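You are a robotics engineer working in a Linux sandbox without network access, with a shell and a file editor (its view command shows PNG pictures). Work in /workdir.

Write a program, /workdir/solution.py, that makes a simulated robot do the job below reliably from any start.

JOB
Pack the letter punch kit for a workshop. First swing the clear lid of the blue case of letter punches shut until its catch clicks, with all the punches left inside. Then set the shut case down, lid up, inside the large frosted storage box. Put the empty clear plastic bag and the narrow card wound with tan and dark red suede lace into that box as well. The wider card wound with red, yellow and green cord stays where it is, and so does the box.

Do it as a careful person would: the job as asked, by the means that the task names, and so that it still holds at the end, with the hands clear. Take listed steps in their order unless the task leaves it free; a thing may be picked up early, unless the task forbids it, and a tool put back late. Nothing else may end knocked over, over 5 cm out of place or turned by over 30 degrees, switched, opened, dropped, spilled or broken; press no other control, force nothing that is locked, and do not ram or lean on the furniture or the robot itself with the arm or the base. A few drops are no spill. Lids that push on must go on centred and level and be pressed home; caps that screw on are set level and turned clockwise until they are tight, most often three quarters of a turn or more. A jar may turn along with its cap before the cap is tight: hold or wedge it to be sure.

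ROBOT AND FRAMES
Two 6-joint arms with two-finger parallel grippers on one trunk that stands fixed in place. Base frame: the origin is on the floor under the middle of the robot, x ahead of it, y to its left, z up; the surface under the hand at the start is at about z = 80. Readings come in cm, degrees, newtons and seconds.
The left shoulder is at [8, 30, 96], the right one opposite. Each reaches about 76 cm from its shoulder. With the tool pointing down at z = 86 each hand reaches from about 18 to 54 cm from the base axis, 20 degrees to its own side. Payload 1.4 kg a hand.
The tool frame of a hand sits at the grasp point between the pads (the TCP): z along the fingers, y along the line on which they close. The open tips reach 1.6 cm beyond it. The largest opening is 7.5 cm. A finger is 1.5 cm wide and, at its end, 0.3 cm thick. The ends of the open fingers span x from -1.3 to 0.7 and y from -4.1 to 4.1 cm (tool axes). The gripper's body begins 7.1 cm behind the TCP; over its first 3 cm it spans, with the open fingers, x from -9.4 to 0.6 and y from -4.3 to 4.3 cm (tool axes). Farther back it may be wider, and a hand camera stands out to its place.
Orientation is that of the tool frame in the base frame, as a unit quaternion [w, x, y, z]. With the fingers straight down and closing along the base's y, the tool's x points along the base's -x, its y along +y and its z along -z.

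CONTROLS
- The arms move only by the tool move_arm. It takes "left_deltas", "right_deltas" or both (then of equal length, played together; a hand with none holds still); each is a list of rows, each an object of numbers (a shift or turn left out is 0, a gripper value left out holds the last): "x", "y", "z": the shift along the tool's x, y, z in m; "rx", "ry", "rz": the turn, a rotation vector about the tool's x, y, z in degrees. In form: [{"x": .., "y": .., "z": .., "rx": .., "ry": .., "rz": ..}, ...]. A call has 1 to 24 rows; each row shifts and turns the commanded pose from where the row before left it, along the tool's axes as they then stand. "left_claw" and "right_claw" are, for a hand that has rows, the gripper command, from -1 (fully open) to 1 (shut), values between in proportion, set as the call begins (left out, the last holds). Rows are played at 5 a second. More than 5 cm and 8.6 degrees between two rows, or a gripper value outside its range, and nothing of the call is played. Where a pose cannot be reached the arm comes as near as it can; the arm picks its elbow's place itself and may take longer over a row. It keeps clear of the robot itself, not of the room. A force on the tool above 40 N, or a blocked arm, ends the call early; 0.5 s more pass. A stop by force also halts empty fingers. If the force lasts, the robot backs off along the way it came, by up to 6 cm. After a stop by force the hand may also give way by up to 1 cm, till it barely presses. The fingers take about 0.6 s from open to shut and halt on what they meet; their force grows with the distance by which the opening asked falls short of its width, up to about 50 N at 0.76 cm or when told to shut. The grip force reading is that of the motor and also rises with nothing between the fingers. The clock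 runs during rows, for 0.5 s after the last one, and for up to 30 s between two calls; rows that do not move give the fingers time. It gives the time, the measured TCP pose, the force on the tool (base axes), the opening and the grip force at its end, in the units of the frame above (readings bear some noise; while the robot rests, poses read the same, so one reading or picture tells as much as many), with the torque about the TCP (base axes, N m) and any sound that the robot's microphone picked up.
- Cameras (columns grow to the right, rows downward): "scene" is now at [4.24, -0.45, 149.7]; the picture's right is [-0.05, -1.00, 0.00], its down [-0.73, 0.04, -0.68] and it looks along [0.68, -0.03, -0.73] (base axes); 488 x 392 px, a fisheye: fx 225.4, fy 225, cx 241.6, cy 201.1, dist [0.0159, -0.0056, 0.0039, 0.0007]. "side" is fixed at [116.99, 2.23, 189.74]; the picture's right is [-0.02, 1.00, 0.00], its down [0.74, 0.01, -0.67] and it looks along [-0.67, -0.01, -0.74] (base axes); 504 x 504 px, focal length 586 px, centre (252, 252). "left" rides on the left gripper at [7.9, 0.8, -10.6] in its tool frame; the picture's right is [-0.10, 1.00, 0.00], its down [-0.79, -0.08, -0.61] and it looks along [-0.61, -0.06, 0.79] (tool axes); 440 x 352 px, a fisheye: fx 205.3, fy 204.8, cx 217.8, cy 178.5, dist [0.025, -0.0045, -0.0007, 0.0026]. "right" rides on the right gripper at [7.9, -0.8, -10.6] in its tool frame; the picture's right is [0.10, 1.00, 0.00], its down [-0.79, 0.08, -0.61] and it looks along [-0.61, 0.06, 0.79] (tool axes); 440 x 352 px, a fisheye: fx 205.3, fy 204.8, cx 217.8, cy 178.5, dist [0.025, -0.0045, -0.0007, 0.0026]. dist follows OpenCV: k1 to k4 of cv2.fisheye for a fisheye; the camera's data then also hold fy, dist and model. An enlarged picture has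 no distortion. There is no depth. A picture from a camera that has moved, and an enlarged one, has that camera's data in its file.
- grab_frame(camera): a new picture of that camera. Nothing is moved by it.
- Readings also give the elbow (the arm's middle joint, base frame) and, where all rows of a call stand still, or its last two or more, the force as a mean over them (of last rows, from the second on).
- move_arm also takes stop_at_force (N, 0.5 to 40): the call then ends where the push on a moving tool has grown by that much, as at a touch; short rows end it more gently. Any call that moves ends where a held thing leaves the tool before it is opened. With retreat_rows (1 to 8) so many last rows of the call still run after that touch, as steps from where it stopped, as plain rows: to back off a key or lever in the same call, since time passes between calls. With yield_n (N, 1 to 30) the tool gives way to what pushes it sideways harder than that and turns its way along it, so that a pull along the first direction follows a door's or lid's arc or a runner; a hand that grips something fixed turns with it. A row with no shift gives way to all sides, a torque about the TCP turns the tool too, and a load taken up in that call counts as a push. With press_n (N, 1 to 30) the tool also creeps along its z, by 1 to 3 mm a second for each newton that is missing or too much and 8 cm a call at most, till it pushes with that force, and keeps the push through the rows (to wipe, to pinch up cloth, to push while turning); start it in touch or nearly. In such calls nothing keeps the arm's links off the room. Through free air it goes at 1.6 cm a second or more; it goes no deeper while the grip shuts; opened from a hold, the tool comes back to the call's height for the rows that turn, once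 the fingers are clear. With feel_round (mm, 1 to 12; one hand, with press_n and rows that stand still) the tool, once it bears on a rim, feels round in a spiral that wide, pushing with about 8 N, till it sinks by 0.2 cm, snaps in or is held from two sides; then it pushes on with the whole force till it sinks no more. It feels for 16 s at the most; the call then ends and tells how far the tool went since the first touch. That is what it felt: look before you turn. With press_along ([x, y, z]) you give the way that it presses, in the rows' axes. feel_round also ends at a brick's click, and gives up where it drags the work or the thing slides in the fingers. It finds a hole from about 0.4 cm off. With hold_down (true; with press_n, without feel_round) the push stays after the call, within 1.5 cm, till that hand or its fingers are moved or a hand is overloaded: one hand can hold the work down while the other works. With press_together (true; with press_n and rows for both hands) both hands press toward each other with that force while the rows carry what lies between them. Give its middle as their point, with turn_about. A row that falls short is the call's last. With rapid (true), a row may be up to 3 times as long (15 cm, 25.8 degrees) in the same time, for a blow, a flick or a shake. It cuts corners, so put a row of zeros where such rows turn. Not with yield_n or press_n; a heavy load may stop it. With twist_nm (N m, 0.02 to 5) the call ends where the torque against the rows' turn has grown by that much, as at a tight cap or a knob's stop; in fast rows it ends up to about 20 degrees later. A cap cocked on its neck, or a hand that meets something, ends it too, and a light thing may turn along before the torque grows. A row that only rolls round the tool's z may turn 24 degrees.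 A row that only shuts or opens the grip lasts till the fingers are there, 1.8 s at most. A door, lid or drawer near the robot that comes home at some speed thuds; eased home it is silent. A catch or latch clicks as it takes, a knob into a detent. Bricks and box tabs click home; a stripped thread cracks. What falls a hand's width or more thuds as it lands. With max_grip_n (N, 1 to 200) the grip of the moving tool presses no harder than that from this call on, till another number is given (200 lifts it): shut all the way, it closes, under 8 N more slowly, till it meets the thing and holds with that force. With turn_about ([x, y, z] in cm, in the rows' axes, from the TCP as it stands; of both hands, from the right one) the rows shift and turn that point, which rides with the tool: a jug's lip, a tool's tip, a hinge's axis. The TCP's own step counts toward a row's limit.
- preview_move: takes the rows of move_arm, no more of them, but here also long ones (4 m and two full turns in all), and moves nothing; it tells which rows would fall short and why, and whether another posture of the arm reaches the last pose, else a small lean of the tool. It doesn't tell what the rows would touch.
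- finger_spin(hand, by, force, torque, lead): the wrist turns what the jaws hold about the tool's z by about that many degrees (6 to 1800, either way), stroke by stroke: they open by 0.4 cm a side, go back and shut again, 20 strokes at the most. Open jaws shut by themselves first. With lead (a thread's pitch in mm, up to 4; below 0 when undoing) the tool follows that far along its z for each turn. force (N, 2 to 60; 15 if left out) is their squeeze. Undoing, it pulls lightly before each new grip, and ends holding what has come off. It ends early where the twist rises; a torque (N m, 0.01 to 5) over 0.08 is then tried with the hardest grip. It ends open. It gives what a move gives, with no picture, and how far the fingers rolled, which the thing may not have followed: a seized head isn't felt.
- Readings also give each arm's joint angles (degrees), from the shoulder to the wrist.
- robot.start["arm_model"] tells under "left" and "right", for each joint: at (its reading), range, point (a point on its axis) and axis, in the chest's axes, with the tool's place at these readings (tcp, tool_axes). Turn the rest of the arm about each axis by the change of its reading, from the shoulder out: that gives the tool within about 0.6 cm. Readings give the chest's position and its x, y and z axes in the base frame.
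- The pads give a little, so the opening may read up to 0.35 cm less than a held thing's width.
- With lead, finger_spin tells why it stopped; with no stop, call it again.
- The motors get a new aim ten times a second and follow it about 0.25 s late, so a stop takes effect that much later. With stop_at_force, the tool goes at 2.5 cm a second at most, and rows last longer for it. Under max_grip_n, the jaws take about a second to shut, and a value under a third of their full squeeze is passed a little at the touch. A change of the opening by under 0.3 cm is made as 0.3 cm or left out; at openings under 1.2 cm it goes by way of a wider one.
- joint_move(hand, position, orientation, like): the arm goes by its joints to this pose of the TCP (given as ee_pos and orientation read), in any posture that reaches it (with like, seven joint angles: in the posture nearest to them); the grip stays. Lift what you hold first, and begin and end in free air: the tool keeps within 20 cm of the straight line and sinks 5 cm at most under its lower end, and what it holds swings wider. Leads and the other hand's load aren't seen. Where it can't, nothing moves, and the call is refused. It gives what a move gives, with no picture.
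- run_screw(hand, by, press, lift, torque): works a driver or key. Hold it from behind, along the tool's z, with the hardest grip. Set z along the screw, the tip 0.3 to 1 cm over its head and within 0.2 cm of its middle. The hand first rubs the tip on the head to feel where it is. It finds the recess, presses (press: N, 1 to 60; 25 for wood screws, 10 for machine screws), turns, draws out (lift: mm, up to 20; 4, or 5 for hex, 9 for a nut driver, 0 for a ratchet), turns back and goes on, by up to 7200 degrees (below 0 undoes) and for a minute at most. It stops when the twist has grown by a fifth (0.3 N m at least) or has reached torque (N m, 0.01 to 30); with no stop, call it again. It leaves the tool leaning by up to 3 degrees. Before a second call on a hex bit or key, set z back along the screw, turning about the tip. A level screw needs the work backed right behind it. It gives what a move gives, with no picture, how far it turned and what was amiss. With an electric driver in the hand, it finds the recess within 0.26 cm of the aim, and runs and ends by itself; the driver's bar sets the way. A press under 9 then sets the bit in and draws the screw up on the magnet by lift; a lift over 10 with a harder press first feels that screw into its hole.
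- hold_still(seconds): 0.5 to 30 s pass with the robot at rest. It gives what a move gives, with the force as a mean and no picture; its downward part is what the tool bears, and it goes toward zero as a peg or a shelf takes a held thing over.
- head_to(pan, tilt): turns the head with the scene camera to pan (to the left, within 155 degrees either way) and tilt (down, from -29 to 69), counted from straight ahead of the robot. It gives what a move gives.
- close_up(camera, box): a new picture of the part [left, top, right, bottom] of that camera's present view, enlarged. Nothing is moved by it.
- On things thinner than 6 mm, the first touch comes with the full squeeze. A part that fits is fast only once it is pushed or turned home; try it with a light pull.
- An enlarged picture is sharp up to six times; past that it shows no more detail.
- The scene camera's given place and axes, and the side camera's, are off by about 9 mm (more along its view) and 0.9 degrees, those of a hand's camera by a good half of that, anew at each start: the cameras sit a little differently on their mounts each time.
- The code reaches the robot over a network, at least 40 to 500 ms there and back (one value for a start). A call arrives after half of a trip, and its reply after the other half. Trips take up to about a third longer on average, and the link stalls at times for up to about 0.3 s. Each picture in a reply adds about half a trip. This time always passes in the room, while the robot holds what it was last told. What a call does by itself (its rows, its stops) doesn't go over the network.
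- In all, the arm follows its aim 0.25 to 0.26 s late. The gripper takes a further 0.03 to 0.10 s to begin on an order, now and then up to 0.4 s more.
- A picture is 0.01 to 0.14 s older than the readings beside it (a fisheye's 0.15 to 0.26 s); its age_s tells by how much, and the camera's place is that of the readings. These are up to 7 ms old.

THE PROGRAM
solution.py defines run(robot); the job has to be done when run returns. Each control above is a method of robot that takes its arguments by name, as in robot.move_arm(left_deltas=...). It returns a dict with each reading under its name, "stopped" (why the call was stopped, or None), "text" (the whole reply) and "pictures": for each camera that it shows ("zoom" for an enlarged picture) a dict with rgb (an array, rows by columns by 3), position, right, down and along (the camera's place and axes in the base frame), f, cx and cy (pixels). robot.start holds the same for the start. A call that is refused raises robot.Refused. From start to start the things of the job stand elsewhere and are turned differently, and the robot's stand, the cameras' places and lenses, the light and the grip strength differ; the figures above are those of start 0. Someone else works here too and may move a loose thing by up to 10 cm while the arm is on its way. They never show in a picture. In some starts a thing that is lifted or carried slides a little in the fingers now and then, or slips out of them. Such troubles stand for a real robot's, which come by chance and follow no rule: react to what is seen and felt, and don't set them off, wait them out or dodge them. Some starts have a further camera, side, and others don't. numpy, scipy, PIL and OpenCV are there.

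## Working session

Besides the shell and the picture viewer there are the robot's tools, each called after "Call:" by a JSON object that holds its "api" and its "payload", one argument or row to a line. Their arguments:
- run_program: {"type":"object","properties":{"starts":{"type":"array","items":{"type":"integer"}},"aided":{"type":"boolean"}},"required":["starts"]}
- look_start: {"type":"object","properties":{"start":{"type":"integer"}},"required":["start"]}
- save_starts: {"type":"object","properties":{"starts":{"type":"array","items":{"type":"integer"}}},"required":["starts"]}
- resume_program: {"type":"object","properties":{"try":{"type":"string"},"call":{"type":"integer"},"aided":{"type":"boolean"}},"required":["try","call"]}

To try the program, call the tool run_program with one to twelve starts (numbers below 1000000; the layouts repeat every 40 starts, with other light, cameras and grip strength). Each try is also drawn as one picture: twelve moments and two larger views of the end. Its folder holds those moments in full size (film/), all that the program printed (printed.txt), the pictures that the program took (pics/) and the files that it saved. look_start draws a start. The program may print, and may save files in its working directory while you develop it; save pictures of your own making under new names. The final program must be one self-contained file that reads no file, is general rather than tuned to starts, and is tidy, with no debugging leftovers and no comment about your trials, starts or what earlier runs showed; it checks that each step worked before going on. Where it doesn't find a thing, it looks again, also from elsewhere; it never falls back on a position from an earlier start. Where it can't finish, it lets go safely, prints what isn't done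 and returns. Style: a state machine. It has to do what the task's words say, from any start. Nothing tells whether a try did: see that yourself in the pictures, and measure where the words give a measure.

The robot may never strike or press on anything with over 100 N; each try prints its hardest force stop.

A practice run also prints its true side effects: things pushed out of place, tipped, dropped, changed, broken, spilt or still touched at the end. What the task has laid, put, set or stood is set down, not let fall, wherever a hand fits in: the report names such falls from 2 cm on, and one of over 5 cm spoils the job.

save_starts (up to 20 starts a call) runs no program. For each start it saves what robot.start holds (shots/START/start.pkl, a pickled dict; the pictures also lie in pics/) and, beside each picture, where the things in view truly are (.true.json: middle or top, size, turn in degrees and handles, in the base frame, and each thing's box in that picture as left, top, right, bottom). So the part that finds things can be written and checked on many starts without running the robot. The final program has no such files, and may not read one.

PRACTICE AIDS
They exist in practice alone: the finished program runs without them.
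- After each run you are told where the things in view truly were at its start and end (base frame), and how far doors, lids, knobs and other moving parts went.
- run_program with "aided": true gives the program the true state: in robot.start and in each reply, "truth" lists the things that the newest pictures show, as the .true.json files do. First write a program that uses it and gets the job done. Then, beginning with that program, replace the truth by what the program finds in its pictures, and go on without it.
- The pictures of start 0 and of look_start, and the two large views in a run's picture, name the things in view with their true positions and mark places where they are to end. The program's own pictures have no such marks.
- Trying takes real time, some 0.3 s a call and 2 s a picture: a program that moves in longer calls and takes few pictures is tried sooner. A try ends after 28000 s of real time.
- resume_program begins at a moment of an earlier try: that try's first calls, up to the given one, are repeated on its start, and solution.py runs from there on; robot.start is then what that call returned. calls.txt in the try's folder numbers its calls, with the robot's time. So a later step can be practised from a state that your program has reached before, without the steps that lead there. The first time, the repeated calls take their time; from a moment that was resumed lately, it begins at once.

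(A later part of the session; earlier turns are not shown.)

View /workdir/view/a.png

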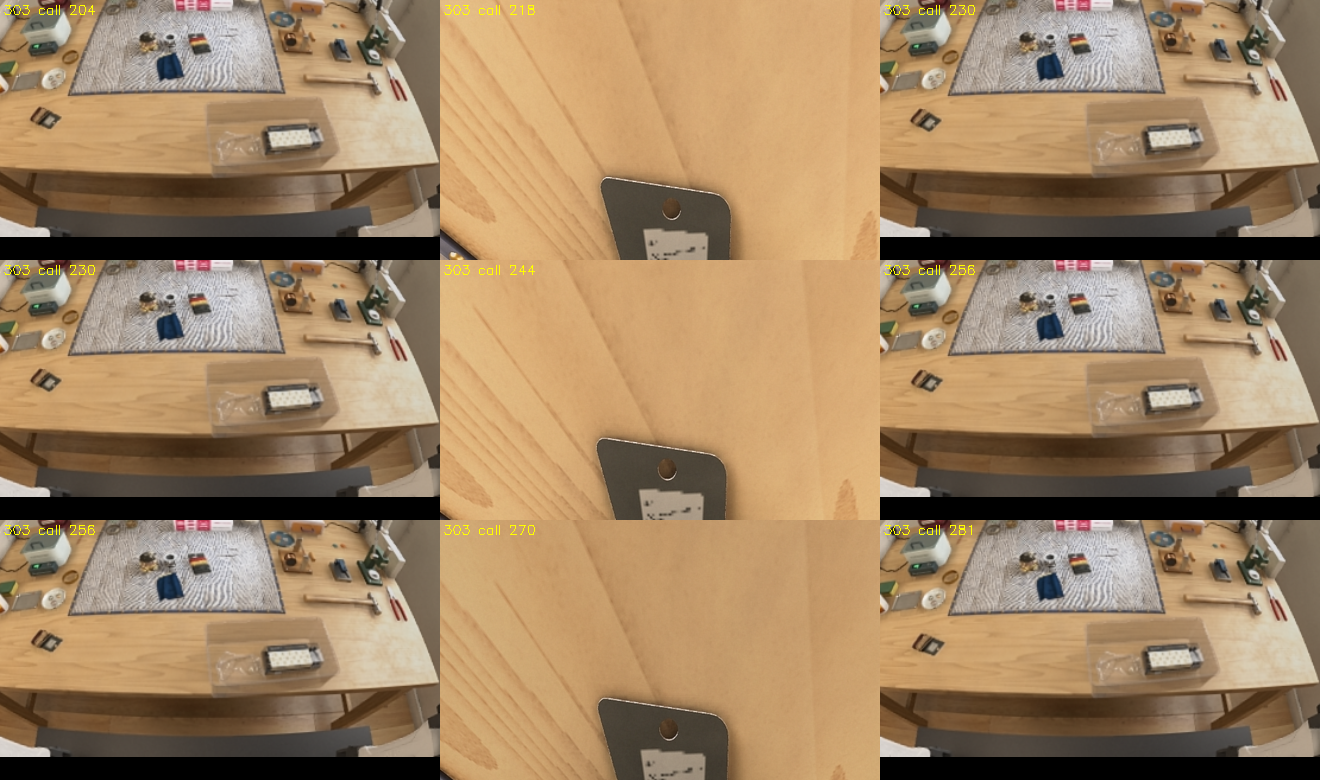

